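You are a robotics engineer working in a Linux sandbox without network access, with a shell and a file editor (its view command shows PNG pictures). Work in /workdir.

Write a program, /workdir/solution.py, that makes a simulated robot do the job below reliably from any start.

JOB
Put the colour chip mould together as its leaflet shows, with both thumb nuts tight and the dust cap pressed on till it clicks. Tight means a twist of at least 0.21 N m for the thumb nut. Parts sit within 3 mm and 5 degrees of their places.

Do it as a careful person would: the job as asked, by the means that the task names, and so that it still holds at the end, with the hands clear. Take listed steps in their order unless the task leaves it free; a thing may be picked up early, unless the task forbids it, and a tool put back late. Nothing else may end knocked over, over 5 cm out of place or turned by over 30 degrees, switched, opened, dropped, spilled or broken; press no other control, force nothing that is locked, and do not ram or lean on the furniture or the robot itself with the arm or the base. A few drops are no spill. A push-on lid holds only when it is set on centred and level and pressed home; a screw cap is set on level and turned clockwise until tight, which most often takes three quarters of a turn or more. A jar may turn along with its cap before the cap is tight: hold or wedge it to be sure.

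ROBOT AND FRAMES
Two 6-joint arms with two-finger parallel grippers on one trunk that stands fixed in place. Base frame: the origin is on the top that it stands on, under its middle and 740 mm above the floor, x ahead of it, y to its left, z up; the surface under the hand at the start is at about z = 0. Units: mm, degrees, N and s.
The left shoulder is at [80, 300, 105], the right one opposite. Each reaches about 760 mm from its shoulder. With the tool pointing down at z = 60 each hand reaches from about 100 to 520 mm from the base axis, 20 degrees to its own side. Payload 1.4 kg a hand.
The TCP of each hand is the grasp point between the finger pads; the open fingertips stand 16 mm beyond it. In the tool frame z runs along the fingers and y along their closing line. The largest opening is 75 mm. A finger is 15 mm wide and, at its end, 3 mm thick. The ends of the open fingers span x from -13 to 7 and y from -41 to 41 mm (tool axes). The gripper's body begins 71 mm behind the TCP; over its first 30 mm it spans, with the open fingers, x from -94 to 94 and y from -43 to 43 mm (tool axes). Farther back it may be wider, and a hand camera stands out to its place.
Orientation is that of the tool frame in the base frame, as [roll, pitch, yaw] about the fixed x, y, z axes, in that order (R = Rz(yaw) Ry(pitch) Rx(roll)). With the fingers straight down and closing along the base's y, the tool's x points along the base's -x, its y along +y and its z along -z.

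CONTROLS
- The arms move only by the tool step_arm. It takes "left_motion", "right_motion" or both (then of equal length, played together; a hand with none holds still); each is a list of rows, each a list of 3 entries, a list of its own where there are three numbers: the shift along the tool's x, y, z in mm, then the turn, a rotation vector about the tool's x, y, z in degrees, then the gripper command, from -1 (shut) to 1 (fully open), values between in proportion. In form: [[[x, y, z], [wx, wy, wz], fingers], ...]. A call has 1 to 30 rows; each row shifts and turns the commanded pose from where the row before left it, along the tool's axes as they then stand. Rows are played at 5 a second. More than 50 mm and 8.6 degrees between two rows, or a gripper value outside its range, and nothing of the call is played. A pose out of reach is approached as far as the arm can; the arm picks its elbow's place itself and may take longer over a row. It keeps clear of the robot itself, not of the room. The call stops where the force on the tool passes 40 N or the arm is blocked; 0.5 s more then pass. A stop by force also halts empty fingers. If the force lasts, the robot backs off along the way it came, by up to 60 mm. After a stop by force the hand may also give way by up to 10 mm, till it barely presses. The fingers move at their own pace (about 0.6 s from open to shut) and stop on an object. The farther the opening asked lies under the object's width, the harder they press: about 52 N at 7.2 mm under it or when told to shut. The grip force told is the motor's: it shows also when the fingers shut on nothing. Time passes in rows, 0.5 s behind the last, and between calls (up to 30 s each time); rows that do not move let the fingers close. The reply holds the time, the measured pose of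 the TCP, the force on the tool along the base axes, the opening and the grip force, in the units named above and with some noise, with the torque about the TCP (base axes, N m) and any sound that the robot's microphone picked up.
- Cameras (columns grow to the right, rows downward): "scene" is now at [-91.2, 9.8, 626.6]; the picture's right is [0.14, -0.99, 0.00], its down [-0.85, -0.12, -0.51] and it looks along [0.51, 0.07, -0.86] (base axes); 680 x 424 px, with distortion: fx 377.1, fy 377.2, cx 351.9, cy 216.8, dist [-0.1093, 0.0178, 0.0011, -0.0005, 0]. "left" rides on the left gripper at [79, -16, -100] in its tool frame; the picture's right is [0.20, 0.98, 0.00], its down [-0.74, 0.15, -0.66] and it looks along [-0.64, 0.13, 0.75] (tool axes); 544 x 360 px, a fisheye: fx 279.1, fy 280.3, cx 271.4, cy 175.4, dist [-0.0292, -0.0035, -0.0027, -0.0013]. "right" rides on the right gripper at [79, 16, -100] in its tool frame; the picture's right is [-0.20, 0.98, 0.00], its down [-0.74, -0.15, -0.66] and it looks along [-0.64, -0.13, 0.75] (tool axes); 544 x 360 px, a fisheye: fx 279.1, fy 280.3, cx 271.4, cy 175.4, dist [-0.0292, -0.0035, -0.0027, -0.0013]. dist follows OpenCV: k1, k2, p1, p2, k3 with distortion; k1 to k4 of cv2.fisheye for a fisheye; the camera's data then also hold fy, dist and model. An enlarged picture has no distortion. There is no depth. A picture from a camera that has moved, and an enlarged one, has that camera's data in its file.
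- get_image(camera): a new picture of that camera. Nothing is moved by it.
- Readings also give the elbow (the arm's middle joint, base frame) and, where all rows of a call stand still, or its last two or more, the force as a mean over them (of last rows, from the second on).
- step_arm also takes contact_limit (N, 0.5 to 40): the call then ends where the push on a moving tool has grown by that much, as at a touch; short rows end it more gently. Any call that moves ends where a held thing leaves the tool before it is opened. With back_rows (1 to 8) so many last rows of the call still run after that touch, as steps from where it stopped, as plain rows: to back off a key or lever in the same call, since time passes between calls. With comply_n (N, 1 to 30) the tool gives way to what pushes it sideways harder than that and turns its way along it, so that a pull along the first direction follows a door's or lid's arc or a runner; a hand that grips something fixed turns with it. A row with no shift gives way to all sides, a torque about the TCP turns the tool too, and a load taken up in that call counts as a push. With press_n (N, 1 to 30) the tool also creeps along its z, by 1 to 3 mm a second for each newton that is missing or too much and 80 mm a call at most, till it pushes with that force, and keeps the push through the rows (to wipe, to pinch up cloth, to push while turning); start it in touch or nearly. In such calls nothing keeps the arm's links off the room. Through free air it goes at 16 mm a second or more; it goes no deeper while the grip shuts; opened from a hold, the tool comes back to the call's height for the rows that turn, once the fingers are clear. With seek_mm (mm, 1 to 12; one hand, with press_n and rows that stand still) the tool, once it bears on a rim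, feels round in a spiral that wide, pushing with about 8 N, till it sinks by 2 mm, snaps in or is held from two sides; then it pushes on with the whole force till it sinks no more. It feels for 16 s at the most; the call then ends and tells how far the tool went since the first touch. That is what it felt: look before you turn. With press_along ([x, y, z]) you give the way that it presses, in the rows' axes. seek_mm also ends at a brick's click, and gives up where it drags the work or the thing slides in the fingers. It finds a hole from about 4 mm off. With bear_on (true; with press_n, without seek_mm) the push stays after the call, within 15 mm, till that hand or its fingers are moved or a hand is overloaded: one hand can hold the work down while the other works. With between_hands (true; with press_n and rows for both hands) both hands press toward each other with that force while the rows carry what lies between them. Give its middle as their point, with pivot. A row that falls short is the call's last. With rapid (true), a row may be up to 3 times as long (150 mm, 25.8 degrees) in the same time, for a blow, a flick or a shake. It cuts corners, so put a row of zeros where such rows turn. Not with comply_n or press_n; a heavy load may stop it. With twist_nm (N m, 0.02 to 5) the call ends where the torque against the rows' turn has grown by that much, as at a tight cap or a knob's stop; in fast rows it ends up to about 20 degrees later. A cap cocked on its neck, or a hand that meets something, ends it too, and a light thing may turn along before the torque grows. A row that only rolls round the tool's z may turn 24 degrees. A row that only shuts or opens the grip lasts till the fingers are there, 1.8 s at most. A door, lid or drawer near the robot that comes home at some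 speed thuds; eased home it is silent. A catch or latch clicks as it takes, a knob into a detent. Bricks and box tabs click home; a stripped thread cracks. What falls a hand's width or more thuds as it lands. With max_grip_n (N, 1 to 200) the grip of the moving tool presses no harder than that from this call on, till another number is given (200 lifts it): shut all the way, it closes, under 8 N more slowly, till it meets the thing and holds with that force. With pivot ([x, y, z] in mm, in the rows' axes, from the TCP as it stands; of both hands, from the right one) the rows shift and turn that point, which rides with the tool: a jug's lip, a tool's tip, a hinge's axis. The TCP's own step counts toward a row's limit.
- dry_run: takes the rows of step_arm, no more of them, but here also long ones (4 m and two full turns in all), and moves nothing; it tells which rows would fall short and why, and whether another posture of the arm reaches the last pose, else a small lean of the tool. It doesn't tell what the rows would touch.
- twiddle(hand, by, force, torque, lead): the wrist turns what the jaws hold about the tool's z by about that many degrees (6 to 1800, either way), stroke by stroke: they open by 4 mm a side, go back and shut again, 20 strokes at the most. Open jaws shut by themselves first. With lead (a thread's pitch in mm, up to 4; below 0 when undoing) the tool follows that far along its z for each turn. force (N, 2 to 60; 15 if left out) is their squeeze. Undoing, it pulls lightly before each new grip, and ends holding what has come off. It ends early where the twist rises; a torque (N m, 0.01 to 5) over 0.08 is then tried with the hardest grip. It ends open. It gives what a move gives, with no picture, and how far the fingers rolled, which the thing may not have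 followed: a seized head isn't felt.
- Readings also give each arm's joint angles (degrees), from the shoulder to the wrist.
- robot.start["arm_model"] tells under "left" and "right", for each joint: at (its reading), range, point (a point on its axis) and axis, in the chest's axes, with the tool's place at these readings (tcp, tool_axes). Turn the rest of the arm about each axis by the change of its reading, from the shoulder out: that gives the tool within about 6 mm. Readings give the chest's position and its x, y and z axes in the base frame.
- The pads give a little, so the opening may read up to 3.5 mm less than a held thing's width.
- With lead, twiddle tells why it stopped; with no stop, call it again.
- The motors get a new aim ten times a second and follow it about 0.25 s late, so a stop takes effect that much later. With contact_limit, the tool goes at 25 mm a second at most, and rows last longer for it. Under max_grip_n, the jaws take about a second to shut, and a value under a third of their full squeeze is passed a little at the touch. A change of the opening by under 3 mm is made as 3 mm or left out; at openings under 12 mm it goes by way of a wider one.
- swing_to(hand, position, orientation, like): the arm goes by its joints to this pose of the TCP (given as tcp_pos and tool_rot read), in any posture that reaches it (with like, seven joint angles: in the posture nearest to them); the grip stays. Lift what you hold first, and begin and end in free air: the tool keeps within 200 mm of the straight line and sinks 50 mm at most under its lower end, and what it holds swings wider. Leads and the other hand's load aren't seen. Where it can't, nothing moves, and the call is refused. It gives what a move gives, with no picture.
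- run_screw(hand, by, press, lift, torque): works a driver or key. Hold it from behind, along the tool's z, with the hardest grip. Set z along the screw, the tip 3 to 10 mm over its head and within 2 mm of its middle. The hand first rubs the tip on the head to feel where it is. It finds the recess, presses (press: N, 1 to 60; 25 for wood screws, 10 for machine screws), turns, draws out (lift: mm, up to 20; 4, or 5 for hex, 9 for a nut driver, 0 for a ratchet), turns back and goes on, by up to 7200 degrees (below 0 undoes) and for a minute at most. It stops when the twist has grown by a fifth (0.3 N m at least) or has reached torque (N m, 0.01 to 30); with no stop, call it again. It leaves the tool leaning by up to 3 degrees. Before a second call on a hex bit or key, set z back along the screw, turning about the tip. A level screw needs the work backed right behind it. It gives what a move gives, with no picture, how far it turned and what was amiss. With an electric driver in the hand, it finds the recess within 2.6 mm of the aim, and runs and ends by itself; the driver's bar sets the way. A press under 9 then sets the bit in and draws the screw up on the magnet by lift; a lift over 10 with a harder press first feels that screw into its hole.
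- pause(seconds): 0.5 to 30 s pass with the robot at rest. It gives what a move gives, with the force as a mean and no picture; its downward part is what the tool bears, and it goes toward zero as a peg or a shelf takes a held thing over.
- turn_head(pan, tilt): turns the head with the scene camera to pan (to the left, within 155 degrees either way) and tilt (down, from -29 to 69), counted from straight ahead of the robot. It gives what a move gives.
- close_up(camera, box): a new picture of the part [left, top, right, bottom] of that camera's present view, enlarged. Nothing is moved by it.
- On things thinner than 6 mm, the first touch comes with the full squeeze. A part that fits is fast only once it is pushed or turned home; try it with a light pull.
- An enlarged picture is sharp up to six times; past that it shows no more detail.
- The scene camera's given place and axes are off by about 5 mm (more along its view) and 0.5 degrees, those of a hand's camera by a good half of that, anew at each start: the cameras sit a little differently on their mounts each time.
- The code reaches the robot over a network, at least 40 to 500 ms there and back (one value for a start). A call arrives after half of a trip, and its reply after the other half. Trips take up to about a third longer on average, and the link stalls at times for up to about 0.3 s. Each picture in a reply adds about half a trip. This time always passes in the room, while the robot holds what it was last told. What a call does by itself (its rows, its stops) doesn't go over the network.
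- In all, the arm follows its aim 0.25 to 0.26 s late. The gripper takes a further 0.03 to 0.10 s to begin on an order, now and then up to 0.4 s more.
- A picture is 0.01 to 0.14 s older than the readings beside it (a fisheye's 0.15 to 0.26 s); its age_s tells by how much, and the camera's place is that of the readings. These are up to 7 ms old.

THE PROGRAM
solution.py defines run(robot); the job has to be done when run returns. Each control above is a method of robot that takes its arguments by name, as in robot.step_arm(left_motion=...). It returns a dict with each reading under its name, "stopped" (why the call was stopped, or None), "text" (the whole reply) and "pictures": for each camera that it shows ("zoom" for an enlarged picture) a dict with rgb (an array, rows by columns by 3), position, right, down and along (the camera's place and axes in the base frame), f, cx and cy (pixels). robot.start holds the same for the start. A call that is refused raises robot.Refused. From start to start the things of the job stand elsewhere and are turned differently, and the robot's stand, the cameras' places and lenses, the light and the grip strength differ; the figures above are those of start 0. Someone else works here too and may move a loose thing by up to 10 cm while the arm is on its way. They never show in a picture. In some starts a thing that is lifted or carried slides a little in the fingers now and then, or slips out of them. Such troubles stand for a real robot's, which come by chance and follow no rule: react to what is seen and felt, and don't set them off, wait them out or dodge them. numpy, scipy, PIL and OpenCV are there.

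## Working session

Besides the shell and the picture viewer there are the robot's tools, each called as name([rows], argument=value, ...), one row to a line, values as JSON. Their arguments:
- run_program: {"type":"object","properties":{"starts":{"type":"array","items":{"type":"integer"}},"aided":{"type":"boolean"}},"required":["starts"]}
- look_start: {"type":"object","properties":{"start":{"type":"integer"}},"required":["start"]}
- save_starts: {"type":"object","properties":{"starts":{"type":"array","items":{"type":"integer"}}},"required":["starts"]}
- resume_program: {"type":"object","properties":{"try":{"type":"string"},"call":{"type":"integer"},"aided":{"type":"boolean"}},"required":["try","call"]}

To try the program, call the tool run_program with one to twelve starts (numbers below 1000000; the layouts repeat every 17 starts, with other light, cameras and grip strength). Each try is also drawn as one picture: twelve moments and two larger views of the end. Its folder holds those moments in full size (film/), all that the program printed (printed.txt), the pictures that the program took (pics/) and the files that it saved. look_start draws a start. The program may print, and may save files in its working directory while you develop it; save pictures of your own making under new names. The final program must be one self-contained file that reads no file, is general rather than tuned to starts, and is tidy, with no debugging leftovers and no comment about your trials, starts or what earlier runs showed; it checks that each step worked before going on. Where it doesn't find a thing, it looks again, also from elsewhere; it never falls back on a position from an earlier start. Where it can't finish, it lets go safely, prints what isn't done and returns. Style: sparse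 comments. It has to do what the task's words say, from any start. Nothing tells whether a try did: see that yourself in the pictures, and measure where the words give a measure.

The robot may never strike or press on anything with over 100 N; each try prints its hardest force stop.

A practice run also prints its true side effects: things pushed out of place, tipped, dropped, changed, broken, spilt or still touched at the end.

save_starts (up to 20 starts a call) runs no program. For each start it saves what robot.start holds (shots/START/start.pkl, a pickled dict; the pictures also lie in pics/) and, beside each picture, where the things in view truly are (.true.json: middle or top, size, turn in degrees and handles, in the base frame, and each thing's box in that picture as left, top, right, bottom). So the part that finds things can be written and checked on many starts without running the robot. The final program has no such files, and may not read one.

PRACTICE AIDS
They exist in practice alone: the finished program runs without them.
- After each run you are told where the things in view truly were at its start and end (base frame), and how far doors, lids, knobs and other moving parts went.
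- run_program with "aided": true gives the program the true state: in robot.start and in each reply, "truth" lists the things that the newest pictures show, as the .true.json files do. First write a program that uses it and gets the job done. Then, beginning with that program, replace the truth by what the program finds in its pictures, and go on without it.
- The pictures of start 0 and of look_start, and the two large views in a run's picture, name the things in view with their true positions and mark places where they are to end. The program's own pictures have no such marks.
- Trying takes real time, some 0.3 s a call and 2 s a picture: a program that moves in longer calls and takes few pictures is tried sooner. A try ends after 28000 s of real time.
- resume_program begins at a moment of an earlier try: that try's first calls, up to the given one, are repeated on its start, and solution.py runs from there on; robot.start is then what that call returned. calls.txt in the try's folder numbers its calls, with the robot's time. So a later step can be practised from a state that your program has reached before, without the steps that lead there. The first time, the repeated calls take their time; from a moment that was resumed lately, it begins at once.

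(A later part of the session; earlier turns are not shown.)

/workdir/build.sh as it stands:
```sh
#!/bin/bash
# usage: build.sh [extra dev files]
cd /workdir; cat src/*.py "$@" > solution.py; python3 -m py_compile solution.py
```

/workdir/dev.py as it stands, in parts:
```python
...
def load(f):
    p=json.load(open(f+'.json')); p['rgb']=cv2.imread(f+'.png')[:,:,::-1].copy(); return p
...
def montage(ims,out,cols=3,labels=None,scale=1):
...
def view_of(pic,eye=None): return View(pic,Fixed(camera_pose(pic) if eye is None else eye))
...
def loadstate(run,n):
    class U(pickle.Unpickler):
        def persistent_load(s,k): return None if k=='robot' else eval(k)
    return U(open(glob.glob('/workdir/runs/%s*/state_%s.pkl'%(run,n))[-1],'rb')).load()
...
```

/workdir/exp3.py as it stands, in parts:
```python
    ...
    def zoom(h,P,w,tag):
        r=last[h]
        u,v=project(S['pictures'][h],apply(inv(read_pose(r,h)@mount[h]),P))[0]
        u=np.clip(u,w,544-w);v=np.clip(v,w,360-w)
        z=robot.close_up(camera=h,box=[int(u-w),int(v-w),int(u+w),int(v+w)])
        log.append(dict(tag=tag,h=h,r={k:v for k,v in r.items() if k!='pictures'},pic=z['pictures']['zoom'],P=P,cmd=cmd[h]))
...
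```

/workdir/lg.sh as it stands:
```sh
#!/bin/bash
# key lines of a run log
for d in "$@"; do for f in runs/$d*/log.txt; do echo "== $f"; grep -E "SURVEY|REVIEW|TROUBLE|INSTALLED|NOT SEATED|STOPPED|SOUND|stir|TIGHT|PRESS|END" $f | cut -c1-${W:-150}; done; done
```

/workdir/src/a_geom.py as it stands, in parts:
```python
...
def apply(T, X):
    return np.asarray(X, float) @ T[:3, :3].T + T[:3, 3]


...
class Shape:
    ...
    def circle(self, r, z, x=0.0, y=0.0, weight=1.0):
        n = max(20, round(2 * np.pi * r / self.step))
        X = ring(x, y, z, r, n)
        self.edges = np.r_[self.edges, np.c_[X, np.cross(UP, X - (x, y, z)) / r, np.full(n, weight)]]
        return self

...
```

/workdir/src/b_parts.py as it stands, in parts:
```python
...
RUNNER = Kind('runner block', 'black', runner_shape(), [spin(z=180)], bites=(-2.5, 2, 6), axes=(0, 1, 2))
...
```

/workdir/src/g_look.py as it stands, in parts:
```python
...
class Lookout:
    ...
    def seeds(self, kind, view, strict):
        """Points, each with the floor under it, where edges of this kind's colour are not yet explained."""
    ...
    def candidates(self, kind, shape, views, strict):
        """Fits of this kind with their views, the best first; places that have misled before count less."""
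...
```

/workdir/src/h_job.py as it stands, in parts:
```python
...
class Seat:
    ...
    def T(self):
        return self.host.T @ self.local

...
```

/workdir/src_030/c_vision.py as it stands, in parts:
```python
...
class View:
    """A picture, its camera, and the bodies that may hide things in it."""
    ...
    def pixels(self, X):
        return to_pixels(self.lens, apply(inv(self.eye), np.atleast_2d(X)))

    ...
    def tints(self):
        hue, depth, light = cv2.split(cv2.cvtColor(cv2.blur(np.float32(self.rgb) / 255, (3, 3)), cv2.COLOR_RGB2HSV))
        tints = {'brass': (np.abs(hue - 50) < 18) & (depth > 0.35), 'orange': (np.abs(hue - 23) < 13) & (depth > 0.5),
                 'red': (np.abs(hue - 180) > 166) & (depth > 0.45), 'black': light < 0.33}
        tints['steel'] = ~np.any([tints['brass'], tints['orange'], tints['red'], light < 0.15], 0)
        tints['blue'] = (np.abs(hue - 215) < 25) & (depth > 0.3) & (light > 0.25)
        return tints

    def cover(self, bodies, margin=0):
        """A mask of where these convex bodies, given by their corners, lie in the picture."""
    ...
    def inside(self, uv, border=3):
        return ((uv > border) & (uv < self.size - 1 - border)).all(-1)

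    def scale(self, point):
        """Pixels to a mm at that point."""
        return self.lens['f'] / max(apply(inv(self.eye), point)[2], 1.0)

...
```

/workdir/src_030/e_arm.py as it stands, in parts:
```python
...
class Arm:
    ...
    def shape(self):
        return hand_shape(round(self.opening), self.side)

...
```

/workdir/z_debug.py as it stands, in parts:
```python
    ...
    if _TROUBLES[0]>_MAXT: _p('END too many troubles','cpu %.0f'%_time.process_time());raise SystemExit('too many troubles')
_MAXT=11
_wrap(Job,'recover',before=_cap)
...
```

```bash
cd /workdir; grep -E "plan|TROUBLE|INSTALLED|polish|STOP|stir|END" runs/033_start92/log.txt | cut -c1-200
```

```text
    1 plan thumb nut right cost 53.2 from [ 455.1 -431.1   19.7] z [ 0.4  4.9 -8.7] to [215.6 180.   25.8] z [ 3.5  6.1 -7.1] seat None [39, 39]
   10   o2 polish thumb nut 0.52 [ 450.3 -417.3   13.5] axis [ 0.1 10.  -0.2] TRUE [ 460 -488    9] t180 y-44.0
   10 TROUBLE the thumb nut is not where it was call 578 in ['install', 'approach', 'inspect']
   45 plan thumb nut right cost 74.7 from [ 461.3 -486.7   19.9] z [-0.7 -5.7 -8.2] to [242.6  85.7  30.3] z [ 3.5  6.1 -7.1] seat None [39, 39]
   62   o5 polish thumb nut 0.56 [ 460.8 -492.7   10.9] axis [ -0.1   0.6 -10. ] TRUE [ 460 -488    9] t180 y-44.0
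   62 TROUBLE the thumb nut is not where it was call 609 in ['install', 'approach', 'inspect']
  101 plan thumb nut right cost 76.0 from [ 454.8 -486.5   17.7] z [ 4.4 -4.8 -7.6] to [252.9  90.4  32.7] z [-5.3  3.  -7.9] seat None [39, 39]
  108   o9 polish thumb nut 0.64 [ 458.4 -492.1    8.8] axis [ -0.3   0.3 -10. ] TRUE [ 460 -488    9] t180 y-44.0
  113 plan thumb nut right cost 78.6 from [ 464.3 -486.8   16.6] z [-2.2 -6.8 -7. ] to [252.7  90.7  32.7] z [-5.3  3.  -7.9] seat None [39, 39]
  120   o12 polish thumb nut 0.70 [ 460.5 -492.9   12. ] axis [  0.3   0.1 -10. ] TRUE [ 460 -488    9] t180 y-44.0
  125 plan thumb nut right cost 77.3 from [ 461.1 -484.7   17.2] z [-2.4 -6.6 -7.1] to [252.8  90.4  32.7] z [-5.3  3.  -7.9] seat None [39, 39]
  162 plan thumb nut left cost 54.7 from [241.1  97.7  26.2] z [ 6.2 -3.5 -7. ] to [248.3  95.8  27.7] z [-3.  -5.3 -7.9] seat None [39, 39]
  177   o18 polish thumb nut 0.59 [257.4  98.1  21.6] axis [-8.9  4.6  0.4] TRUE [252  99  22] t90 y63.0
  181 plan thumb nut left cost 47.9 from [249.3 102.2  26.5] z [ 5.3 -2.8 -8. ] to [248.4  95.8  27.7] z [-3.  -5.3 -7.9] seat None [39, 39]
  193   STOPPED stopped in row 5 (left hand): the held thing left the tool; the commanded pose is now the measured one
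  193 TROUBLE the left arm was stopped: stopped in row 5 (left hand): the held thing left the tool; the commanded pose is now the measured one call 687 in ['install', 'take', 'go', 'reach', 'trace', '
  229 plan thumb nut right cost 52.6 from [244.5  92.5  29.9] z [ 4.4 -2.3 -8.7] to [214.4 177.8  24.7] z [ 3.5  6.1 -7.1] seat None [39, 39]
  239   o23 polish thumb nut 0.71 [245.6  92.5  23.7] axis [-8.8  4.7  0.1] TRUE [242  93  22] t90 y62.0
  242 plan thumb nut right cost 54.8 from [238.7  95.4  26.4] z [ 5.4 -2.8 -7.9] to [ 362.5 -354.9   27.7] z [ 2.1 -5.8 -7.9] seat None [39, 39]
  253   o26 polish thumb nut 0.65 [248.3  89.8  20.2] axis [-8.7  4.9  0.3] TRUE [242  93  22] t90 y62.0
  257 plan thumb nut right cost 52.4 from [240.3  94.5  26.1] z [ 5.3 -2.8 -8. ] to [ 362.5 -354.9   27.7] z [ 2.1 -5.8 -7.9] seat None [39, 39]
  300 plan thumb nut right cost 23.6 from [ 364.5 -360.1   33.8] z [ 0.2  1.2 -9.9] to [249.   -7.2  85.9] z [ 1.3 -0.4 -9.9] seat 0 [39, 39]
  307   o32 polish thumb nut 0.66 [ 366.3 -352.7   16.8] axis [ 0.1 -0.4 10. ] TRUE [ 366 -349   17] t0 y-170.0
  308 plan thumb nut right cost 19.2 from [ 365.3 -356.1   29.1] z [ 0.2  1.3 -9.9] to [248.   -9.2  85.6] z [ 0.7  1.1 -9.9] seat 0 [39, 39]
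  340   stir 3.5
  356 INSTALLED thumb nut [  0.1   0.1   0.   -0.   -0.  165. ] clock 1162.1 call 787
  356 END None cpu 84 clock 1025.4 calls 787
```

```bash
cd /workdir; sed -i 's/^_MAXT=11/_MAXT=16/' z_debug.py; ./build.sh z_debug.py; grep -c "" solution.py; grep -n "_MAXT=" solution.py
```

```text
2251
2230:_MAXT=16
```

run_program(starts=[112,104,108,109], aided=true)

```text
start 112: the program ran to its end; ended at 2337 s after 1381 calls; force stops 0; side effects: none; picture: runs/034_start112/film.png
truly, at the start (base frame, mm): mould bolster middle [244.0, 28.0, 42.0], turned -90.0 degrees; guide pin middle [487.0, 268.0, 6.0], turned 95.0 degrees; core pin middle [168.0, -35.0, 23.0], turned 71.0 degrees; cavity insert middle [332.0, 288.0, 21.0], turned -166.0 degrees; guide pin middle [473.0, 300.0, 21.0], turned 126.0 degrees; core pin middle [187.0, -64.0, 23.0], turned 18.0 degrees; runner block middle [280.0, 257.0, 21.0], turned 16.0 degrees; top plate middle [389.0, 7.0, 23.0], turned -90.0 degrees; sprue bush middle [435.0, -119.0, 25.0], turned 166.0 degrees; locating ring middle [356.0, -234.0, 14.0], turned 8.0 degrees; dust cap middle [195.0, -217.0, 16.0], turned -108.0 degrees; thumb nut middle [446.0, -164.0, 17.0], turned -103.0 degrees; thumb nut middle [289.0, -241.0, 17.0], turned -34.0 degrees; orange t-shirt middle [353.0, 464.0, 32.0], its own corners (two of the hem, then the upper outer ends) [[393.0, 417.0, 2.0], [353.0, 481.0, 1.0], [372.0, 575.0, 7.0], [422.0, 495.0, 13.0]], the middle of its top edge [374.0, 584.0, 4.0], 19% lying open; folded orange t-shirt middle [281.0, -428.0, 31.0], turned -89.0 degrees; folded orange t-shirt middle [279.0, -436.0, 10.0], turned -91.0 degrees
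truly, at the end (base frame, mm): mould bolster middle [244.0, 28.0, 42.0], turned -91.0 degrees; cavity insert middle [243.0, 0.0, 31.0], turned -90.0 degrees; guide pin middle [227.0, -29.0, 39.0], turned 7.0 degrees; core pin middle [233.0, 67.0, 43.0], turned 134.0 degrees; cavity insert middle [244.0, 57.0, 31.0], turned 89.0 degrees; guide pin middle [261.0, 87.0, 39.0], turned 31.0 degrees; core pin middle [254.0, -9.0, 42.0], turned 20.0 degrees; runner block middle [244.0, 29.0, 31.0], turned -91.0 degrees; top plate middle [244.0, 29.0, 51.0], turned -91.0 degrees; sprue bush middle [244.0, 29.0, 61.0], turned -152.0 degrees; locating ring middle [243.0, 29.0, 63.0], turned 44.0 degrees; dust cap middle [244.0, 29.0, 78.0], turned -142.0 degrees; thumb nut middle [245.0, 108.0, 67.0], turned -18.0 degrees; thumb nut middle [243.0, -52.0, 67.0], turned -32.0 degrees; orange t-shirt middle [353.0, 464.0, 32.0], its own corners (two of the hem, then the upper outer ends) [[393.0, 417.0, 2.0], [353.0, 481.0, 1.0], [372.0, 575.0, 7.0], [422.0, 495.0, 13.0]], the middle of its top edge [374.0, 584.0, 4.0], 19% lying open; folded orange t-shirt middle [281.0, -428.0, 31.0], turned -89.0 degrees
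The mould is together, its nuts are tight and the cap has clicked.

start 104: the program ran to its end; ended at 1642 s after 936 calls; force stops 0; side effects: none; picture: runs/034_start104/film.png
truly, at the start (base frame, mm): mould bolster middle [245.0, 115.0, 42.0], turned -90.0 degrees; cavity insert middle [87.0, 110.0, 13.0], turned 114.0 degrees; guide pin middle [452.0, 297.0, 29.0], turned -168.0 degrees; core pin middle [472.0, 335.0, 15.0], turned -9.0 degrees; guide pin middle [431.0, 390.0, 29.0], turned -164.0 degrees; core pin middle [444.0, 161.0, 23.0], turned 126.0 degrees; runner block middle [273.0, 337.0, 21.0], turned -54.0 degrees; top plate middle [390.0, 95.0, 23.0], turned -90.0 degrees; sprue bush middle [175.0, -83.0, 25.0], turned 0.0 degrees; locating ring middle [330.0, -89.0, 14.0], turned -10.0 degrees; dust cap middle [301.0, -162.0, 16.0], turned 113.0 degrees; thumb nut middle [156.0, 27.0, 10.0], turned 110.0 degrees; thumb nut middle [474.0, -150.0, 12.0], turned -78.0 degrees; folded orange t-shirt middle [281.0, -328.0, 31.0], turned -89.0 degrees; folded orange t-shirt middle [279.0, -336.0, 10.0], turned -91.0 degrees; blue kit board middle [315.0, 115.0, 12.0], turned -90.0 degrees
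truly, at the end (base frame, mm): mould bolster middle [245.0, 115.0, 42.0], turned -90.0 degrees; cavity insert middle [246.0, 143.0, 31.0], turned 90.0 degrees; guide pin middle [262.0, 173.0, 39.0], turned 108.0 degrees; core pin middle [235.0, 152.0, 43.0], turned -55.0 degrees; cavity insert middle [245.0, 87.0, 31.0], turned -90.0 degrees; guide pin middle [229.0, 57.0, 39.0], turned 130.0 degrees; core pin middle [257.0, 78.0, 42.0], turned 117.0 degrees; runner block middle [245.0, 115.0, 31.0], turned -90.0 degrees; top plate middle [245.0, 116.0, 51.0], turned -90.0 degrees; locating ring middle [246.0, 115.0, 63.0], turned -5.0 degrees; dust cap middle [246.0, 114.0, 79.0], turned 141.0 degrees; thumb nut middle [245.0, 35.0, 67.0], turned 143.0 degrees; thumb nut middle [245.0, 195.0, 67.0], turned 121.0 degrees; folded orange t-shirt middle [281.0, -328.0, 31.0], turned -89.0 degrees; folded orange t-shirt middle [279.0, -336.0, 10.0], turned -91.0 degrees; orange t-shirt middle [353.0, 564.0, 32.0], its own corners (two of the hem, then the upper outer ends) [[393.0, 517.0, 2.0], [353.0, 581.0, 1.0], [372.0, 675.0, 7.0], [422.0, 595.0, 13.0]], the middle of its top edge [374.0, 684.0, 4.0], 19% lying open
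The mould is together, its nuts are tight and the cap has clicked.

start 108: the program crashed; ended at 2143 s after 1536 calls; force stops 0; side effects: none; picture: runs/034_start108/film.png
truly, at the start (base frame, mm): mould bolster middle [245.0, -185.0, 42.0], turned -90.0 degrees; cavity insert middle [323.0, 9.0, 21.0], turned -9.0 degrees; guide pin middle [428.0, 121.0, 29.0], turned 162.0 degrees; core pin middle [473.0, 46.0, 15.0], turned -2.0 degrees; cavity insert middle [353.0, 81.0, 21.0], turned -127.0 degrees; guide pin middle [444.0, -248.0, 29.0], turned -80.0 degrees; core pin middle [437.0, -78.0, 23.0], turned -14.0 degrees; runner block middle [104.0, 14.0, 13.0], turned 148.0 degrees; top plate middle [390.0, -205.0, 23.0], turned -90.0 degrees; sprue bush middle [270.0, -446.0, 25.0], turned 142.0 degrees; locating ring middle [402.0, -409.0, 14.0], turned 85.0 degrees; dust cap middle [337.0, -468.0, 16.0], turned 25.0 degrees; thumb nut middle [179.0, -409.0, 17.0], turned 160.0 degrees; thumb nut middle [166.0, -358.0, 17.0], turned 135.0 degrees; orange t-shirt middle [353.0, 264.0, 32.0], its own corners (two of the hem, then the upper outer ends) [[393.0, 217.0, 2.0], [353.0, 281.0, 1.0], [372.0, 375.0, 7.0], [422.0, 295.0, 13.0]], the middle of its top edge [374.0, 384.0, 4.0], 19% lying open; folded orange t-shirt middle [281.0, -628.0, 31.0], turned -89.0 degrees
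truly, at the end (base frame, mm): mould bolster middle [245.0, -185.0, 42.0], turned -90.0 degrees; cavity insert middle [323.0, 9.0, 21.0], turned -9.0 degrees; guide pin middle [428.0, 121.0, 29.0], turned 162.0 degrees; core pin middle [473.0, 46.0, 15.0], turned -2.0 degrees; cavity insert middle [353.0, 81.0, 21.0], turned -127.0 degrees; guide pin middle [444.0, -248.0, 29.0], turned -80.0 degrees; core pin middle [437.0, -78.0, 23.0], turned -14.0 degrees; runner block middle [104.0, 14.0, 13.0], turned 148.0 degrees; top plate middle [390.0, -205.0, 23.0], turned -90.0 degrees; sprue bush middle [270.0, -446.0, 25.0], turned 142.0 degrees; locating ring middle [402.0, -409.0, 14.0], turned 85.0 degrees; dust cap middle [337.0, -468.0, 16.0], turned 25.0 degrees; thumb nut middle [179.0, -409.0, 17.0], turned 160.0 degrees; thumb nut middle [166.0, -358.0, 17.0], turned 135.0 degrees; folded orange t-shirt middle [278.0, -634.0, 31.0], turned -80.0 degrees; folded orange t-shirt middle [278.0, -634.0, 10.0], turned -84.0 degrees
truly, parts that move: air compressor power switch turns from 0 (shut) to 50 (open) degrees: -0 at the start, -0 to -0 on the way, -0 at the end
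too many troubles

start 109: the program ran to its end; ended at 1998 s after 1050 calls; force stops 0; side effects: none; picture: runs/034_start109/film.png
truly, at the start (base frame, mm): mould bolster middle [245.0, -85.0, 42.0], turned -90.0 degrees; cavity insert middle [80.0, -52.0, 13.0], turned 140.0 degrees; guide pin middle [444.0, -30.0, 29.0], turned 99.0 degrees; core pin middle [457.0, 148.0, 23.0], turned 41.0 degrees; cavity insert middle [152.0, 22.0, 18.0], turned 46.0 degrees; guide pin middle [486.0, 175.0, 6.0], turned -90.0 degrees; core pin middle [473.0, -178.0, 15.0], turned -80.0 degrees; runner block middle [264.0, 154.0, 21.0], turned -73.0 degrees; top plate middle [390.0, -105.0, 23.0], turned -90.0 degrees; sprue bush middle [454.0, -234.0, 25.0], turned -95.0 degrees; locating ring middle [259.0, -372.0, 14.0], turned 79.0 degrees; thumb nut middle [453.0, -421.0, 14.0], turned 178.0 degrees; thumb nut middle [174.0, -153.0, 17.0], turned -55.0 degrees; orange t-shirt middle [353.0, 364.0, 32.0], its own corners (two of the hem, then the upper outer ends) [[393.0, 317.0, 2.0], [353.0, 381.0, 1.0], [372.0, 475.0, 7.0], [422.0, 395.0, 13.0]], the middle of its top edge [374.0, 484.0, 4.0], 19% lying open; blue kit board middle [315.0, -85.0, 12.0], turned -90.0 degrees; mould leaflet middle [590.0, -102.0, 133.0], turned -90.0 degrees
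truly, at the end (base frame, mm): mould bolster middle [244.0, -85.0, 42.0], turned -90.0 degrees; cavity insert middle [245.0, -113.0, 31.0], turned -90.0 degrees; guide pin middle [228.0, -143.0, 39.0], turned 162.0 degrees; core pin middle [233.0, -47.0, 42.0], turned 50.0 degrees; cavity insert middle [245.0, -56.0, 31.0], turned 90.0 degrees; guide pin middle [261.0, -27.0, 39.0], turned -8.0 degrees; core pin middle [256.0, -122.0, 42.0], turned -106.0 degrees; runner block middle [244.0, -84.0, 31.0], turned -90.0 degrees; top plate middle [245.0, -84.0, 51.0], turned -91.0 degrees; locating ring middle [245.0, -85.0, 63.0], turned 101.0 degrees; dust cap middle [245.0, -85.0, 78.0], turned 145.0 degrees; thumb nut middle [245.0, -5.0, 67.0], turned 144.0 degrees; thumb nut middle [244.0, -165.0, 67.0], turned 161.0 degrees; orange t-shirt middle [353.0, 364.0, 32.0], its own corners (two of the hem, then the upper outer ends) [[393.0, 317.0, 2.0], [353.0, 381.0, 1.0], [372.0, 475.0, 7.0], [422.0, 395.0, 13.0]], the middle of its top edge [374.0, 484.0, 4.0], 19% lying open; folded orange t-shirt middle [278.0, -528.0, 31.0], turned -89.0 degrees; folded orange t-shirt middle [276.0, -536.0, 10.0], turned -91.0 degrees
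The mould is together, its nuts are tight and the cap has clicked.
```

```bash
cd /workdir; W=190 ./lg.sh 034_start108; grep -E "plan|scan|polish" runs/034_start108/log.txt | cut -c1-190 | head -60
```

```text
== runs/034_start108/log.txt
  371 SURVEY missing ['runner block'] off [6.1 4.9 0. ] FALSE thumb nut [ 325.8 -530.7   15. ] FALSE guide pin [422.6 125.3  40.1]
  486 TROUBLE the runner block is not where it was call 107 in ['install', 'approach', 'inspect']
  636 TROUBLE the runner block is not where it was call 159 in ['install', 'approach', 'inspect']
  700 TROUBLE the runner block is not where it was call 186 in ['install', 'approach', 'inspect']
  760 TROUBLE the runner block is not where it was call 215 in ['install', 'approach', 'inspect']
  826 TROUBLE the runner block is not where it was call 242 in ['install', 'approach', 'inspect']
  896 TROUBLE the runner block is not where it was call 271 in ['install', 'approach', 'inspect']
  957 TROUBLE the runner block is not where it was call 300 in ['install', 'approach', 'inspect']
 1018 TROUBLE the runner block is not where it was call 328 in ['install', 'approach', 'inspect']
 1144 TROUBLE the runner block is not where it was call 368 in ['install', 'approach', 'inspect']
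 1345 TROUBLE the runner block is not where it was call 430 in ['install', 'approach', 'inspect']
 1571 TROUBLE the runner block is not where it was call 502 in ['install', 'approach', 'inspect']
 1839 TROUBLE the runner block is not where it was call 590 in ['install', 'approach', 'inspect']
 2092 TROUBLE the runner block is not where it was call 679 in ['install', 'approach', 'inspect']
 2441 TROUBLE the runner block is not where it was call 997 in ['install', 'approach', 'inspect']
 2698 TROUBLE the runner block is not where it was call 1257 in ['install', 'approach', 'inspect']
 2959 TROUBLE the runner block is not where it was call 1501 in ['install', 'approach', 'inspect']
 3047 END too many troubles cpu 949
   67 scan top plate 6 [[398.0, -199.0, 23.0]]
  124 scan cavity insert 22 [[328.0, 14.0, 21.0], [358.0, 87.0, 21.0]]
  139 scan locating ring 22 [[411.0, -404.0, 13.0]]
  143 scan dust cap 22 [[346.0, -463.0, 16.0]]
  169 scan runner block 22 []
  200 scan thumb nut 22 [[174.0, -354.0, 17.0], [326.0, -530.0, 15.0]]
  249 scan sprue bush 22 [[278.0, -441.0, 25.0]]
  326 scan guide pin 22 [[422.0, 125.0, 40.0], [451.0, -241.0, 29.0]]
  356 scan core pin 22 [[479.0, 53.0, 14.0], [451.0, -72.0, 14.0]]
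  456 scan runner block 4 []
  466   o32 polish runner block 0.62 [ 187.5 -394.7   27.8] axis [-9.4 -0.1 -3.5] TRUE [104  14  13] t0 y148.0
  481 plan runner block right cost 77.7 from [ 183.  -399.    38.8] z [ 3.5  0.6 -9.4] to [216.5   0.4  39. ] z [ 1.1 -0.7 -9.9] seat None [38, 38]
  486   o35 polish runner block 0.40 [ 190.5 -395.6   24.1] axis [-9.6  0.1 -2.9] TRUE [104  14  13] t0 y148.0
  512 scan runner block 4 []
  521   o36 polish runner block 0.64 [ 411.9 -365.    35.8] axis [-0.1 10.   0.1] TRUE [104  14  13] t0 y148.0
  544   o37 polish runner block 0.65 [ 339.1 -484.1   33.8] axis [10.   0.2  0.2] TRUE [104  14  13] t0 y148.0
  556   o38 polish runner block 0.68 [ 187.9 -402.2   13. ] axis [-9.9 -0.1 -1.1] TRUE [104  14  13] t0 y148.0
  557   o39 polish runner block 0.63 [ 238.  -270.9   20.8] axis [ 0.6 -1.  -9.9] TRUE [104  14  13] t0 y148.0
  559   o40 polish runner block 0.77 [  98.5 -269.5   28.1] axis [ 9.7  0.  -2.3] TRUE [104  14  13] t0 y148.0
  579 plan runner block right cost 76.9 from [ 186.4 -406.4   26.5] z [ 1.   3.7 -9.2] to [213.5  90.3  31.8] z [ 2.6  0.  -9.7] seat None [38, 38]
  605 plan runner block right cost 77.0 from [ 186.4 -406.4   26.5] z [ 1.   3.7 -9.2] to [213.5  90.3  31.8] z [ 2.6  0.  -9.7] seat None [38, 38]
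  612   o43 polish runner block 0.59 [ 193.  -404.9   13.6] axis [-10.   -0.   -0.1] TRUE [104  14  13] t0 y148.0
  629 plan runner block right cost 68.5 from [ 192.6 -401.7   27.1] z [ 0.  -1.3 -9.9] to [219.3  -1.2  42.7] z [-1.1  0.7 -9.9] seat None [38, 38]
  636   o46 polish runner block 0.44 [ 192.7 -400.    12.4] axis [10.  -0.3  0.4] TRUE [104  14  13] t0 y148.0
  664 scan runner block 5 []
  676   o47 polish runner block 0.92 [ 472.5 -498.5   19.2] axis [2.8 9.6 0. ] TRUE [104  14  13] t0 y148.0
  685 plan runner block right cost 69.4 from [ 462.1 -495.3   30.4] z [ 2.1 -0.7 -9.8] to [334.3 -60.8  27.4] z [ 2.2  1.3 -9.7] seat None [38, 38]
  700   o50 polish runner block 0.52 [ 431.6 -496.6   26.6] axis [-0.1  9.7 -2.3] TRUE [104  14  13] t0 y148.0
  728 scan runner block 5 []
  738   o51 polish runner block 0.90 [ 483.2 -500.7   20.3] axis [2.9 9.6 0.1] TRUE [104  14  13] t0 y148.0
  740   o52 polish runner block 0.61 [ 190.3 -470.7    3.3] axis [ 1.2  0.  -9.9] TRUE [104  14  13] t0 y148.0
  746 plan runner block right cost 73.6 from [ 462.  -494.5   28.6] z [ 5.8 -1.7 -7.9] to [221.6  -2.4  37.5] z [-5.3  3.  -7.9] seat None [38, 38]
  760   o55 polish runner block 0.19 [ 447.2 -512.2   24.4] axis [-4.4 -8.9 -1.1] TRUE [104  14  13] t0 y148.0
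  789 scan runner block 5 []
  800   o56 polish runner block 0.89 [ 473.3 -499.1   20.5] axis [2.8 9.6 0. ] TRUE [104  14  13] t0 y148.0
  804   o57 polish runner block 0.67 [ 296.  -687.2   17.4] axis [ 7.5 -5.7  3.3] TRUE [104  14  13] t0 y148.0
  810 plan runner block right cost 81.5 from [ 461.1 -495.5   33.9] z [ 1.6 -0.6 -9.8] to [332.1 -62.1  30.6] z [ 3.3  1.9 -9.2] seat None [38, 38]
  826   o60 polish runner block 0.54 [ 438.3 -498.2   20.7] axis [-0.1  9.8 -2.1] TRUE [104  14  13] t0 y148.0
  861 scan runner block 5 []
  872   o61 polish runner block 0.95 [ 478. -501.   18.] axis [ 2.8  9.6 -0. ] TRUE [104  14  13] t0 y148.0
  875   o62 polish runner block 0.63 [ 191.3 -399.3   23.5] axis [-9.7 -0.  -2.5] TRUE [104  14  13] t0 y148.0
  880 plan runner block right cost 87.5 from [ 471.1 -499.    29.6] z [ 5.4 -1.5 -8.2] to [220.8  -1.9  38.2] z [-4.3  2.5 -8.7] seat None [38, 38]
  896   o65 polish runner block 0.24 [ 460.3 -498.4    9.9] axis [-0.1 -9.9  1.2] TRUE [104  14  13] t0 y148.0
  926 scan runner block 5 []
  936   o66 polish runner block 0.93 [ 482.8 -501.2   15.9] axis [2.8 9.6 0. ] TRUE [104  14  13] t0 y148.0
  937   o67 polish runner block 0.67 [ 190.6 -400.7   25.5] axis [-9.7 -0.  -2.5] TRUE [104  14  13] t0 y148.0
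  943 plan runner block right cost 89.6 from [ 474.1 -498.6   27.2] z [ 5.7 -1.7 -8. ] to [222.4  -2.9  41.6] z [-4.3  2.5 -8.7] seat None [38, 38]
  957   o70 polish runner block 0.16 [ 485.1 -533.3   18.1] axis [-2.9  1.8 -9.4] TRUE [104  14  13] t0 y148.0
  986 scan runner block 5 []
  996   o71 polish runner block 0.89 [ 482.  -500.3   19.3] axis [2.8 9.6 0. ] TRUE [104  14  13] t0 y148.0
 1010 plan runner block right cost 90.0 from [ 465.8 -495.5   29.9] z [ 1.3 -0.5 -9.9] to [214.8  -3.9  26.9] z [ 1.9  3.3 -9.2] seat None [38, 38]
 1018   o74 polish runner block 0.53 [ 444.5 -497.5   23. ] axis [-0.1  9.8 -1.9] TRUE [104  14  13] t0 y148.0
 1052 scan runner block 6 []
 1090   o75 polish runner block 0.67 [ 264.1 -109.6   43.3] axis [ 0.7 -0.8  9.9] TRUE [104  14  13] t0 y148.0
 1108   o76 polish runner block 0.61 [ 201.2 -508.9   24.3] axis [-9.9  0.9  0.4] TRUE [104  14  13] t0 y148.0
 1114   o77 polish runner block 0.61 [ 201.2 -508.9   24.3] axis [-9.9  0.9  0.4] TRUE [104  14  13] t0 y148.0
 1115   o78 polish runner block 0.65 [ 361.8 -467.8   11. ] axis [10.   0.2  0.3] TRUE [104  14  13] t0 y148.0
 1127   o79 polish runner block 0.69 [ 222.5 -521.8   10.1] axis [ 5.6  8.2 -1.1] TRUE [104  14  13] t0 y148.0
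 1132 plan runner block right cost 72.0 from [ 204.2 -509.2   22.7] z [ -0.7   0.4 -10. ] to [338.1 -59.7  32. ] z [-0.7  1.1 -9.9] seat None [54, 54]
 1144   o82 polish runner block 0.32 [ 210.6 -536.5   16.6] axis [ 8.6 -5.1 -0.3] TRUE [104  14  13] t0 y148.0
```

```bash
cd /workdir; for s in 112 104 109; do echo == $s; grep -E "SURVEY|TROUBLE|NOT SEATED|STOPPED|TIGHT|PRESS|END" runs/034_start$s/log.txt | cut -c1-170; done
```

```text
== 112
  362 SURVEY missing ['cavity insert'] off [ 8.2 -3.9  0. ]
  514   STOPPED stopped in row 13 (left hand): the held thing left the tool; the commanded pose is now the measured one
  514 TROUBLE the left arm was stopped: stopped in row 13 (left hand): the held thing left the tool; the commanded pose is now the measured one call 144 in ['install', 'i
 1004 TROUBLE the cavity insert does not go in call 308 in ['install', 'insert']
 1409 NOT SEATED cavity insert [-0.  0.  0.  0. -0.  0.] clock 748.2 call 478
 1414 NOT SEATED cavity insert [-0.  0.  0.  0.  0.  0.] clock 753.4 call 482
 1420 NOT SEATED cavity insert [-0.  0.  0.  0. -0. -0.] clock 758.7 call 485
 1428 NOT SEATED cavity insert [-0. -0.  0.  0.  0.  0.] clock 767.5 call 489
 2158 TROUBLE the top plate is not seen in the hand call 826 in ['install', 'take', 'check_load']
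 3442 TIGHT right 100 turned 2264 [0.03, 0.04, 0.1, 0.08, 0.06, 0.1, 0.2, 0.15, 0.21, 0.24, 0.32, 0.41, 0.41, 0.42]
 3539 TIGHT left 100 turned 2178 [-0.04, 0.23, 0.28, 0.37, 0.41, 0.4, 0.37, 0.35, 0.31, 0.24, 0.16, 0.23, 0.39, 0.42]
 3576 TIGHT right 100 turned 2289 [0.0, 0.0, 0.03, 0.0, 0.03, 0.01, -0.02, -0.03, 0.01, 0.01, -0.04, 0.16, 0.13, 0.57]
 3786 PRESS True [-0.1  0.  17. ]
 3786 END None cpu 371 clock 2322.7 calls 1374
== 104
  431 SURVEY missing ['cavity insert'] off [8.8 6.7 0. ]
 2316 TIGHT left 100 turned 2249 [-0.05, 0.06, -0.02, 0.01, 0.05, 0.06, 0.09, 0.11, 0.09, 0.16, 0.21, 0.28, 0.36, 0.42]
 2359 TIGHT left 100 turned 2145 [-0.01, -0.02, 0.01, -0.03, 0.0, -0.01, -0.01, -0.02, 0.01, -0.04, 0.23, 0.23, 0.26, 0.44]
 2389 TIGHT left 100 turned 2261 [0.26, 0.44, 0.01, -0.01, 0.0, 0.01, -0.02, 0.01, 0.0, 0.01, -0.02, -0.04, 0.34, 0.51]
 2699 PRESS True [-0.6  0.1 16.9]
 2699 END None cpu 340 clock 1626.3 calls 929
== 109
  378 SURVEY missing ['dust cap'] off [ 5.3 -1.7  0. ]
  470   STOPPED stopped in row 5 (left hand): the held thing left the tool; the commanded pose is now the measured one
  470 TROUBLE the left arm was stopped: stopped in row 5 (left hand): the held thing left the tool; the commanded pose is now the measured one call 102 in ['install', 'ta
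 1482   STOPPED stopped in row 5 (right hand): the held thing left the tool; the commanded pose is now the measured one
 1482 TROUBLE the right arm was stopped: stopped in row 5 (right hand): the held thing left the tool; the commanded pose is now the measured one call 594 in ['install', '
 2456 TIGHT right 100 turned 2204 [-0.02, -0.03, -0.01, -0.04, 0.05, 0.0, 0.08, 0.02, 0.12, 0.15, 0.22, 0.27, 0.38, 0.48]
 2529 TIGHT right 100 turned 2187 [-0.05, -0.03, 0.09, 0.13, 0.13, 0.24, 0.24, 0.29, 0.31, 0.37, 0.34, 0.39, 0.39, 0.43]
 2570 TIGHT right 100 turned 2230 [0.39, 0.43, 0.02, 0.05, 0.03, 0.0, 0.02, -0.01, 0.07, 0.33, 0.33, 0.17, 0.32, 0.52]
 2891 PRESS True [ 0.6 -0.8 17.5]
 2891 END None cpu 346 clock 1455.6 calls 1043
```

```bash
cd /workdir; ls runs/034_start108/pics | grep png | head -50 | tr '\n' ' '; cat t12.py; cat show.py; grep -E "scan|polish" runs/034_start108/log.txt | cut -c1-150 | tail -60
```

```text
000_left.png 000_right.png 000_scene.png 012_scene.png 014_scene.png 016_scene.png 017_zoom.png 018_zoom.png 019_zoom.png 020_zoom.png 021_zoom.png 022_zoom.png 023_zoom.png 025_zoom.png 026_zoom.png 027_zoom.png 028_zoom.png 029_zoom.png 030_zoom.png 031_zoom.png 032_zoom.png 033_zoom.png 034_zoom.png 035_zoom.png 037_zoom.png 038_zoom.png 039_zoom.png 040_zoom.png 041_zoom.png 042_zoom.png 043_zoom.png 044_zoom.png 045_zoom.png 046_zoom.png 047_scene.png 052_zoom.png 057_zoom.png 062_zoom.png 067_zoom.png 078_zoom.png 082_zoom.png 088_zoom.png 094_zoom.png 101_scene.png 102_zoom.png 103_zoom.png 1044_zoom.png 104_zoom.png 1052_scene.png 1053_zoom.png from dev import *
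import sys
run=sys.argv[1];a,b=int(sys.argv[2]),int(sys.argv[3]);P=np.array(eval(sys.argv[4]),float)
d=sorted(glob.glob('runs/%s*'%run))[-1]
ims=[];lab=[]
for f in sorted(glob.glob(d+'/pics/*.png')):
    n=int(os.path.basename(f).split('_')[0])
    if a<=n<=b:
        p=load(f[:-4]);v=view_of(p)
        if len(sys.argv)>5 and p['rgb'].shape[0]!=p['rgb'].shape[1] and 'zoom' in f: continue
        im=p['rgb'].copy();uv=v.pixels(P)[0]
        if np.abs(uv).max()<5000: cv2.circle(im,tuple(int(x) for x in uv),25,(255,0,0),2)
        ims.append(im);lab.append(os.path.basename(f)[:-4])
print(lab)
montage(ims[:20],'v/a.png',5,lab,scale=0.5)
import sys,glob
from dev import *
d=sorted(glob.glob('runs/%s*'%sys.argv[1]))[-1]
ims=[cv2.imread('%s/o%03d.jpg'%(d,int(n)))[:,:,::-1] for n in sys.argv[2:]]
n=len(ims);cols=min(n,4 if n>6 or n==4 else 3)
montage(ims,'v/a.png',cols,scale=min(1,1700/(cols*max(i.shape[1] for i in ims))))
 1653   o127 polish runner block 0.66 [ 206.  -512.4   20.2] axis [-9.9  1.5  0.8] TRUE [104  14  13] t0 y148.0
 1674   o128 polish runner block 0.68 [ 180.  -365.3   21.4] axis [ 0.1  0.2 10. ] TRUE [104  14  13] t0 y148.0
 1689   o129 polish runner block 0.66 [ 259.  -511.9   29.7] axis [ 9.9  0.2 -1.5] TRUE [104  14  13] t0 y148.0
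 1735   o130 polish runner block 0.63 [ 366.7 -212.4   15.6] axis [ 4.7 -7.9 -3.9] TRUE [104  14  13] t0 y148.0
 1772   o131 polish runner block 0.62 [  84.2 -211.4   16.5] axis [ 0.4 -1.2 -9.9] TRUE [104  14  13] t0 y148.0
 1773   o132 polish runner block 0.69 [ 193.8 -182.4   29.7] axis [ 5.4 -2.  -8.2] TRUE [104  14  13] t0 y148.0
 1776   o133 polish runner block 0.62 [  84.2 -211.4   16.5] axis [ 0.4 -1.2 -9.9] TRUE [104  14  13] t0 y148.0
 1777   o134 polish runner block 0.69 [ 193.8 -182.4   29.7] axis [ 5.4 -2.  -8.2] TRUE [104  14  13] t0 y148.0
 1797   o135 polish runner block 0.75 [395.9 -65.5  31.9] axis [9.3 0.1 3.6] TRUE [104  14  13] t0 y148.0
 1798   o136 polish runner block 0.97 [322.9   8.2  19.2] axis [-0.5  1.4 -9.9] TRUE [104  14  13] t0 y148.0
 1798   o137 polish runner block 0.76 [349.1  88.1  19.2] axis [-4.9 -8.5  2.1] TRUE [104  14  13] t0 y148.0
 1802   o138 polish runner block 0.74 [397.1   5.5  27.3] axis [9.3 0.1 3.6] TRUE [104  14  13] t0 y148.0
 1803   o139 polish runner block 0.73 [347.1  82.   21.2] axis [ -0.1   0.  -10. ] TRUE [104  14  13] t0 y148.0
 1804   o140 polish runner block 0.77 [395.9 -65.7  32. ] axis [9.3 0.2 3.6] TRUE [104  14  13] t0 y148.0
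 1804   o141 polish runner block 0.80 [329.5  11.3  26.1] axis [-1.3 -9.8  1.7] TRUE [104  14  13] t0 y148.0
 1820   o142 polish runner block 0.64 [ 279.6 -410.6   30.5] axis [ 0.6  3.2 -9.5] TRUE [104  14  13] t0 y148.0
 1821   o143 polish runner block 0.68 [ 229.7 -561.7    4. ] axis [ 6.3 -7.1 -3. ] TRUE [104  14  13] t0 y148.0
 1839   o146 polish runner block 0.35 [ 251.5 -557.9    1.8] axis [ -0.4   0.  -10. ] TRUE [104  14  13] t0 y148.0
 1868 scan runner block 4 []
 1880   o147 polish runner block 0.62 [ 285.3 -442.1   25.7] axis [ 5.   8.7 -0.3] TRUE [104  14  13] t0 y148.0
 1897   o148 polish runner block 0.67 [  79.7 -383.7   12.8] axis [ -0.1   0.4 -10. ] TRUE [104  14  13] t0 y148.0
 1901   o149 polish runner block 0.67 [  79.7 -383.7   12.8] axis [ -0.1   0.4 -10. ] TRUE [104  14  13] t0 y148.0
 1902   o150 polish runner block 0.64 [ 189.1 -381.8   23. ] axis [-9.   0.4 -4.4] TRUE [104  14  13] t0 y148.0
 1903   o151 polish runner block 0.71 [ 293.8 -442.5   20. ] axis [-1.2  9.  -4.2] TRUE [104  14  13] t0 y148.0
 1918   o152 polish runner block 0.74 [ 346.8 -555.6    5.7] axis [ 9.7  1.4 -2.1] TRUE [104  14  13] t0 y148.0
 1943   o153 polish runner block 0.69 [ 177.5 -365.1   21.8] axis [-0.3  0.1 10. ] TRUE [104  14  13] t0 y148.0
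 1992   o154 polish runner block 0.67 [ 224.2 -258.1   60.9] axis [  0.  -10.    0.8] TRUE [104  14  13] t0 y148.0
 2028   o155 polish runner block 0.78 [ 162.2 -367.1    9.8] axis [-9.1 -4.2 -0.1] TRUE [104  14  13] t0 y148.0
 2028   o156 polish runner block 0.66 [ 213.9 -221.5   34.1] axis [ 9.9 -1.6  0.4] TRUE [104  14  13] t0 y148.0
 2029   o157 polish runner block 0.64 [ 419.  -409.1   17.9] axis [ 8.4 -5.4 -0.8] TRUE [104  14  13] t0 y148.0
 2030   o158 polish runner block 0.66 [ 273.8 -115.1   44.7] axis [  0.7  -0.2 -10. ] TRUE [104  14  13] t0 y148.0
 2054   o159 polish runner block 0.62 [ 289.9 -440.5   18.1] axis [8.6 5.  0.1] TRUE [104  14  13] t0 y148.0
 2071   o160 polish runner block 0.74 [381.2 -87.4  24.2] axis [  0.1 -10.   -0. ] TRUE [104  14  13] t0 y148.0
 2071   o161 polish runner block 0.79 [ 395.4 -113.3   20.4] axis [-0.1 10.   0. ] TRUE [104  14  13] t0 y148.0
 2073   o162 polish runner block 0.65 [435.2  68.1  17.2] axis [6.9 0.1 7.2] TRUE [104  14  13] t0 y148.0
 2075   o163 polish runner block 0.62 [321.8  48.1  32.7] axis [-3.2 -9.4  1.4] TRUE [104  14  13] t0 y148.0
 2092   o166 polish runner block 0.57 [ 383.6 -102.6   21.4] axis [ -0.2 -10.    0.3] TRUE [104  14  13] t0 y148.0
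 2120 scan runner block 4 []
 2133   o167 polish runner block 0.61 [ 192.8 -397.1   22.7] axis [-9.6 -0.1 -2.8] TRUE [104  14  13] t0 y148.0
 2136   o168 polish runner block 0.62 [ 312.6 -445.5   11.5] axis [2.5 9.7 0.1] TRUE [104  14  13] t0 y148.0
 2138   o169 polish runner block 0.61 [ 192.8 -397.1   22.7] axis [-9.6 -0.1 -2.8] TRUE [104  14  13] t0 y148.0
 2149   o170 polish runner block 0.67 [  80.9 -383.8   13.6] axis [  0.6   0.4 -10. ] TRUE [104  14  13] t0 y148.0
 2150   o171 polish runner block 0.63 [  99.9 -372.6   11.1] axis [  0.9   0.4 -10. ] TRUE [104  14  13] t0 y148.0
 2289   o174 polish runner block 0.59 [ 102.8 -375.7   10.5] axis [  0.1   0.5 -10. ] TRUE [104  14  13] t0 y148.0
 2440   o177 polish runner block 0.52 [  93.2 -383.    23.1] axis [ 0.2 -9.9 -1.5] TRUE [104  14  13] t0 y148.0
 2468 scan runner block 4 []
 2479   o179 polish runner block 0.65 [ 100.  -372.5   19.8] axis [10.   0.1  0.4] TRUE [104  14  13] t0 y148.0
 2479   o180 polish runner block 0.79 [ 200.2 -580.2   13.1] axis [-0.5  4.9  8.7] TRUE [104  14  13] t0 y148.0
 2608   o183 polish runner block 0.56 [  99.7 -350.9   20.3] axis [10.   0.1  0.1] TRUE [104  14  13] t0 y148.0
 2698   o186 polish runner block 0.49 [ 111.1 -359.9   13.6] axis [  0.2  -0.1 -10. ] TRUE [104  14  13] t0 y148.0
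 2727 scan runner block 4 []
 2736   o187 polish runner block 0.61 [ 103.1 -375.3   12.6] axis [-1.1  1.6 -9.8] TRUE [104  14  13] t0 y148.0
 2806   o190 polish runner block 0.57 [ 103.  -375.7   13. ] axis [-1.2  2.  -9.7] TRUE [104  14  13] t0 y148.0
 2959   o193 polish runner block 0.52 [ 120.2 -367.2   15.5] axis [ 2.  -1.2 -9.7] TRUE [104  14  13] t0 y148.0
 2983 scan runner block 4 []
 3009   o194 polish runner block 0.66 [  79.8 -385.7   14.7] axis [  0.1   0.4 -10. ] TRUE [104  14  13] t0 y148.0
 3013   o195 polish runner block 0.66 [  79.8 -385.7   14.7] axis [  0.1   0.4 -10. ] TRUE [104  14  13] t0 y148.0
 3015   o196 polish runner block 0.60 [ 277.2 -448.3   22.6] axis [-2.   1.6  9.7] TRUE [104  14  13] t0 y148.0
 3028   o197 polish runner block 0.63 [ 193.1 -567.6   13.7] axis [ -0.1  -0.4 -10. ] TRUE [104  14  13] t0 y148.0
 3047   o200 polish runner block 0.37 [ 169.3 -573.2   23.1] axis [ -0.1 -10.   -0.1] TRUE [104  14  13] t0 y148.0
```

```bash
cd /workdir; cat > t17.py <<'EOF'
from dev import *
d='runs/034_start108/pics/'
ims=[];lab=[]
for n in ('016_scene','019_zoom','103_zoom','104_zoom'):
    p=load(d+n);v=view_of(p);im=p['rgb'].copy();uv=v.pixels(np.array([104,14,13.]))[0]
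    print(n,uv,im.shape)
    cv2.circle(im,tuple(int(x) for x in uv),40,(255,0,0),1);ims.append(im);lab.append(n)
montage(ims,'v/a.png',2,lab)
for f in sorted(glob.glob(d+'0[0-4]*zoom.png')):
    p=load(f[:-4]);v=view_of(p);uv=v.pixels(np.array([104,14,13.]))[0]
    if v.inside(uv): print(f,uv,v.scale(np.array([104,14,13.])))
EOF
python3 t17.py
```

```text
016_scene [278.6  313.23] (424, 680, 3)
019_zoom [425.73 189.59] (423, 680, 3)
103_zoom [119.76 319.65] (423, 680, 3)
104_zoom [426.19 188.54] (423, 680, 3)
runs/034_start108/pics/018_zoom.png [117.56 319.65] 1.2690701047894608
runs/034_start108/pics/019_zoom.png [425.73 189.59] 1.120343307620611
runs/034_start108/pics/033_zoom.png [333.81 200.46] 3.4200640243696436
runs/034_start108/pics/039_zoom.png [396.93 371.46] 3.469313468168978
```

View /workdir/v/a.png

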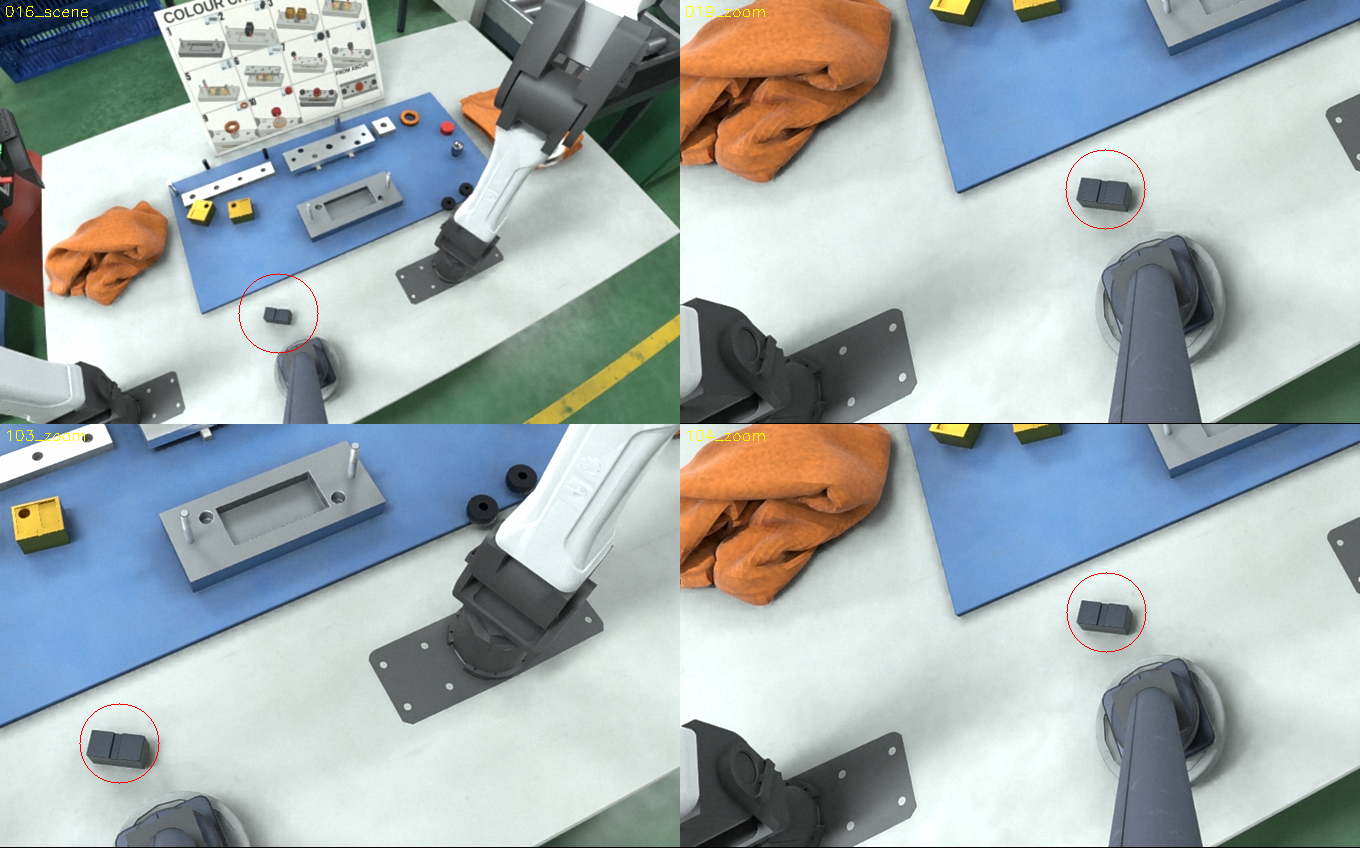

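```bash
cd /workdir; cat > t18.py <<'EOF'
from dev import *
d='runs/034_start108/pics/'
J=loadstate('034_start108',sorted(int(re.findall(r'state_(\d+)',f)[0]) for f in glob.glob('runs/034_start108/state_*'))[0])
v=View(load(d+'033_zoom'),J.head)
print(J.seeds(RUNNER,v,True))
for fit,view in J.candidates(RUNNER,RUNNER.shape,[v],True):
    body=view.cover([apply(fit.T,s.points) for s in RUNNER.shape.solids])
    print(fit.T[:3,3],fit.T[:3,2],fit.score,fit.seen,view.tints['black'][body].mean(),np.percentile(v.rgb.max(2)[body],[10,30,50,70,90])/255)
for f in sorted(glob.glob(d+'10[2-9]*zoom.png')+glob.glob(d+'11*zoom.png'))[:12]:
    p=load(f[:-4]);w=view_of(p);uv=w.pixels(np.array([104,14,13.]))[0]
    print(f,uv,w.inside(uv),w.scale(np.array([104,14,13.])))
montage([v.rgb,np.dstack([v.tints['black']*255]*3)],'v/a.png',2)
EOF
python3 t18.py
```

```text
[(array([104.08,  19.29,  10.  ]), 0.0), (array([ 50.47, -23.96,  10.  ]), 0.0), (array([166.64,  90.76,  10.  ]), 0.0)]
[111.52  18.94   3.07] [0.02 0.   1.  ] 0.8988396098726235 286.79938093586884 0.1550665654963096 [0.29 0.36 0.39 0.4  0.41]
[176.43  64.08  22.75] [-0.92 -0.01 -0.39] 0.5222287007332186 186.1163602346085 0.0 [0.84 0.85 0.86 0.86 0.87]
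runs/034_start108/pics/102_zoom.png [-202.43  466.86] False 1.428560025437635
runs/034_start108/pics/103_zoom.png [119.76 319.65] True 1.2690701047894608
runs/034_start108/pics/1044_zoom.png [1310.36 -175.19] False 2.932623378238657
runs/034_start108/pics/104_zoom.png [426.19 188.54] True 1.1255617917317988
runs/034_start108/pics/1053_zoom.png [-202.43  466.86] False 1.428560025437635
runs/034_start108/pics/1054_zoom.png [118.66 319.65] True 1.2690701047894608
runs/034_start108/pics/1055_zoom.png [426.19 188.54] True 1.1255617917317988
runs/034_start108/pics/1056_zoom.png [-144.04  833.34] False 1.8747404169441837
runs/034_start108/pics/1057_zoom.png [215.52 657.17] False 1.6872011441983756
runs/034_start108/pics/1058_zoom.png [539.27 490.06] False 1.472264829868832
runs/034_start108/pics/1059_zoom.png [319.61 188.96] True 3.4200640243696436
runs/034_start108/pics/105_zoom.png [-144.04  833.34] False 1.8747404169441837
```

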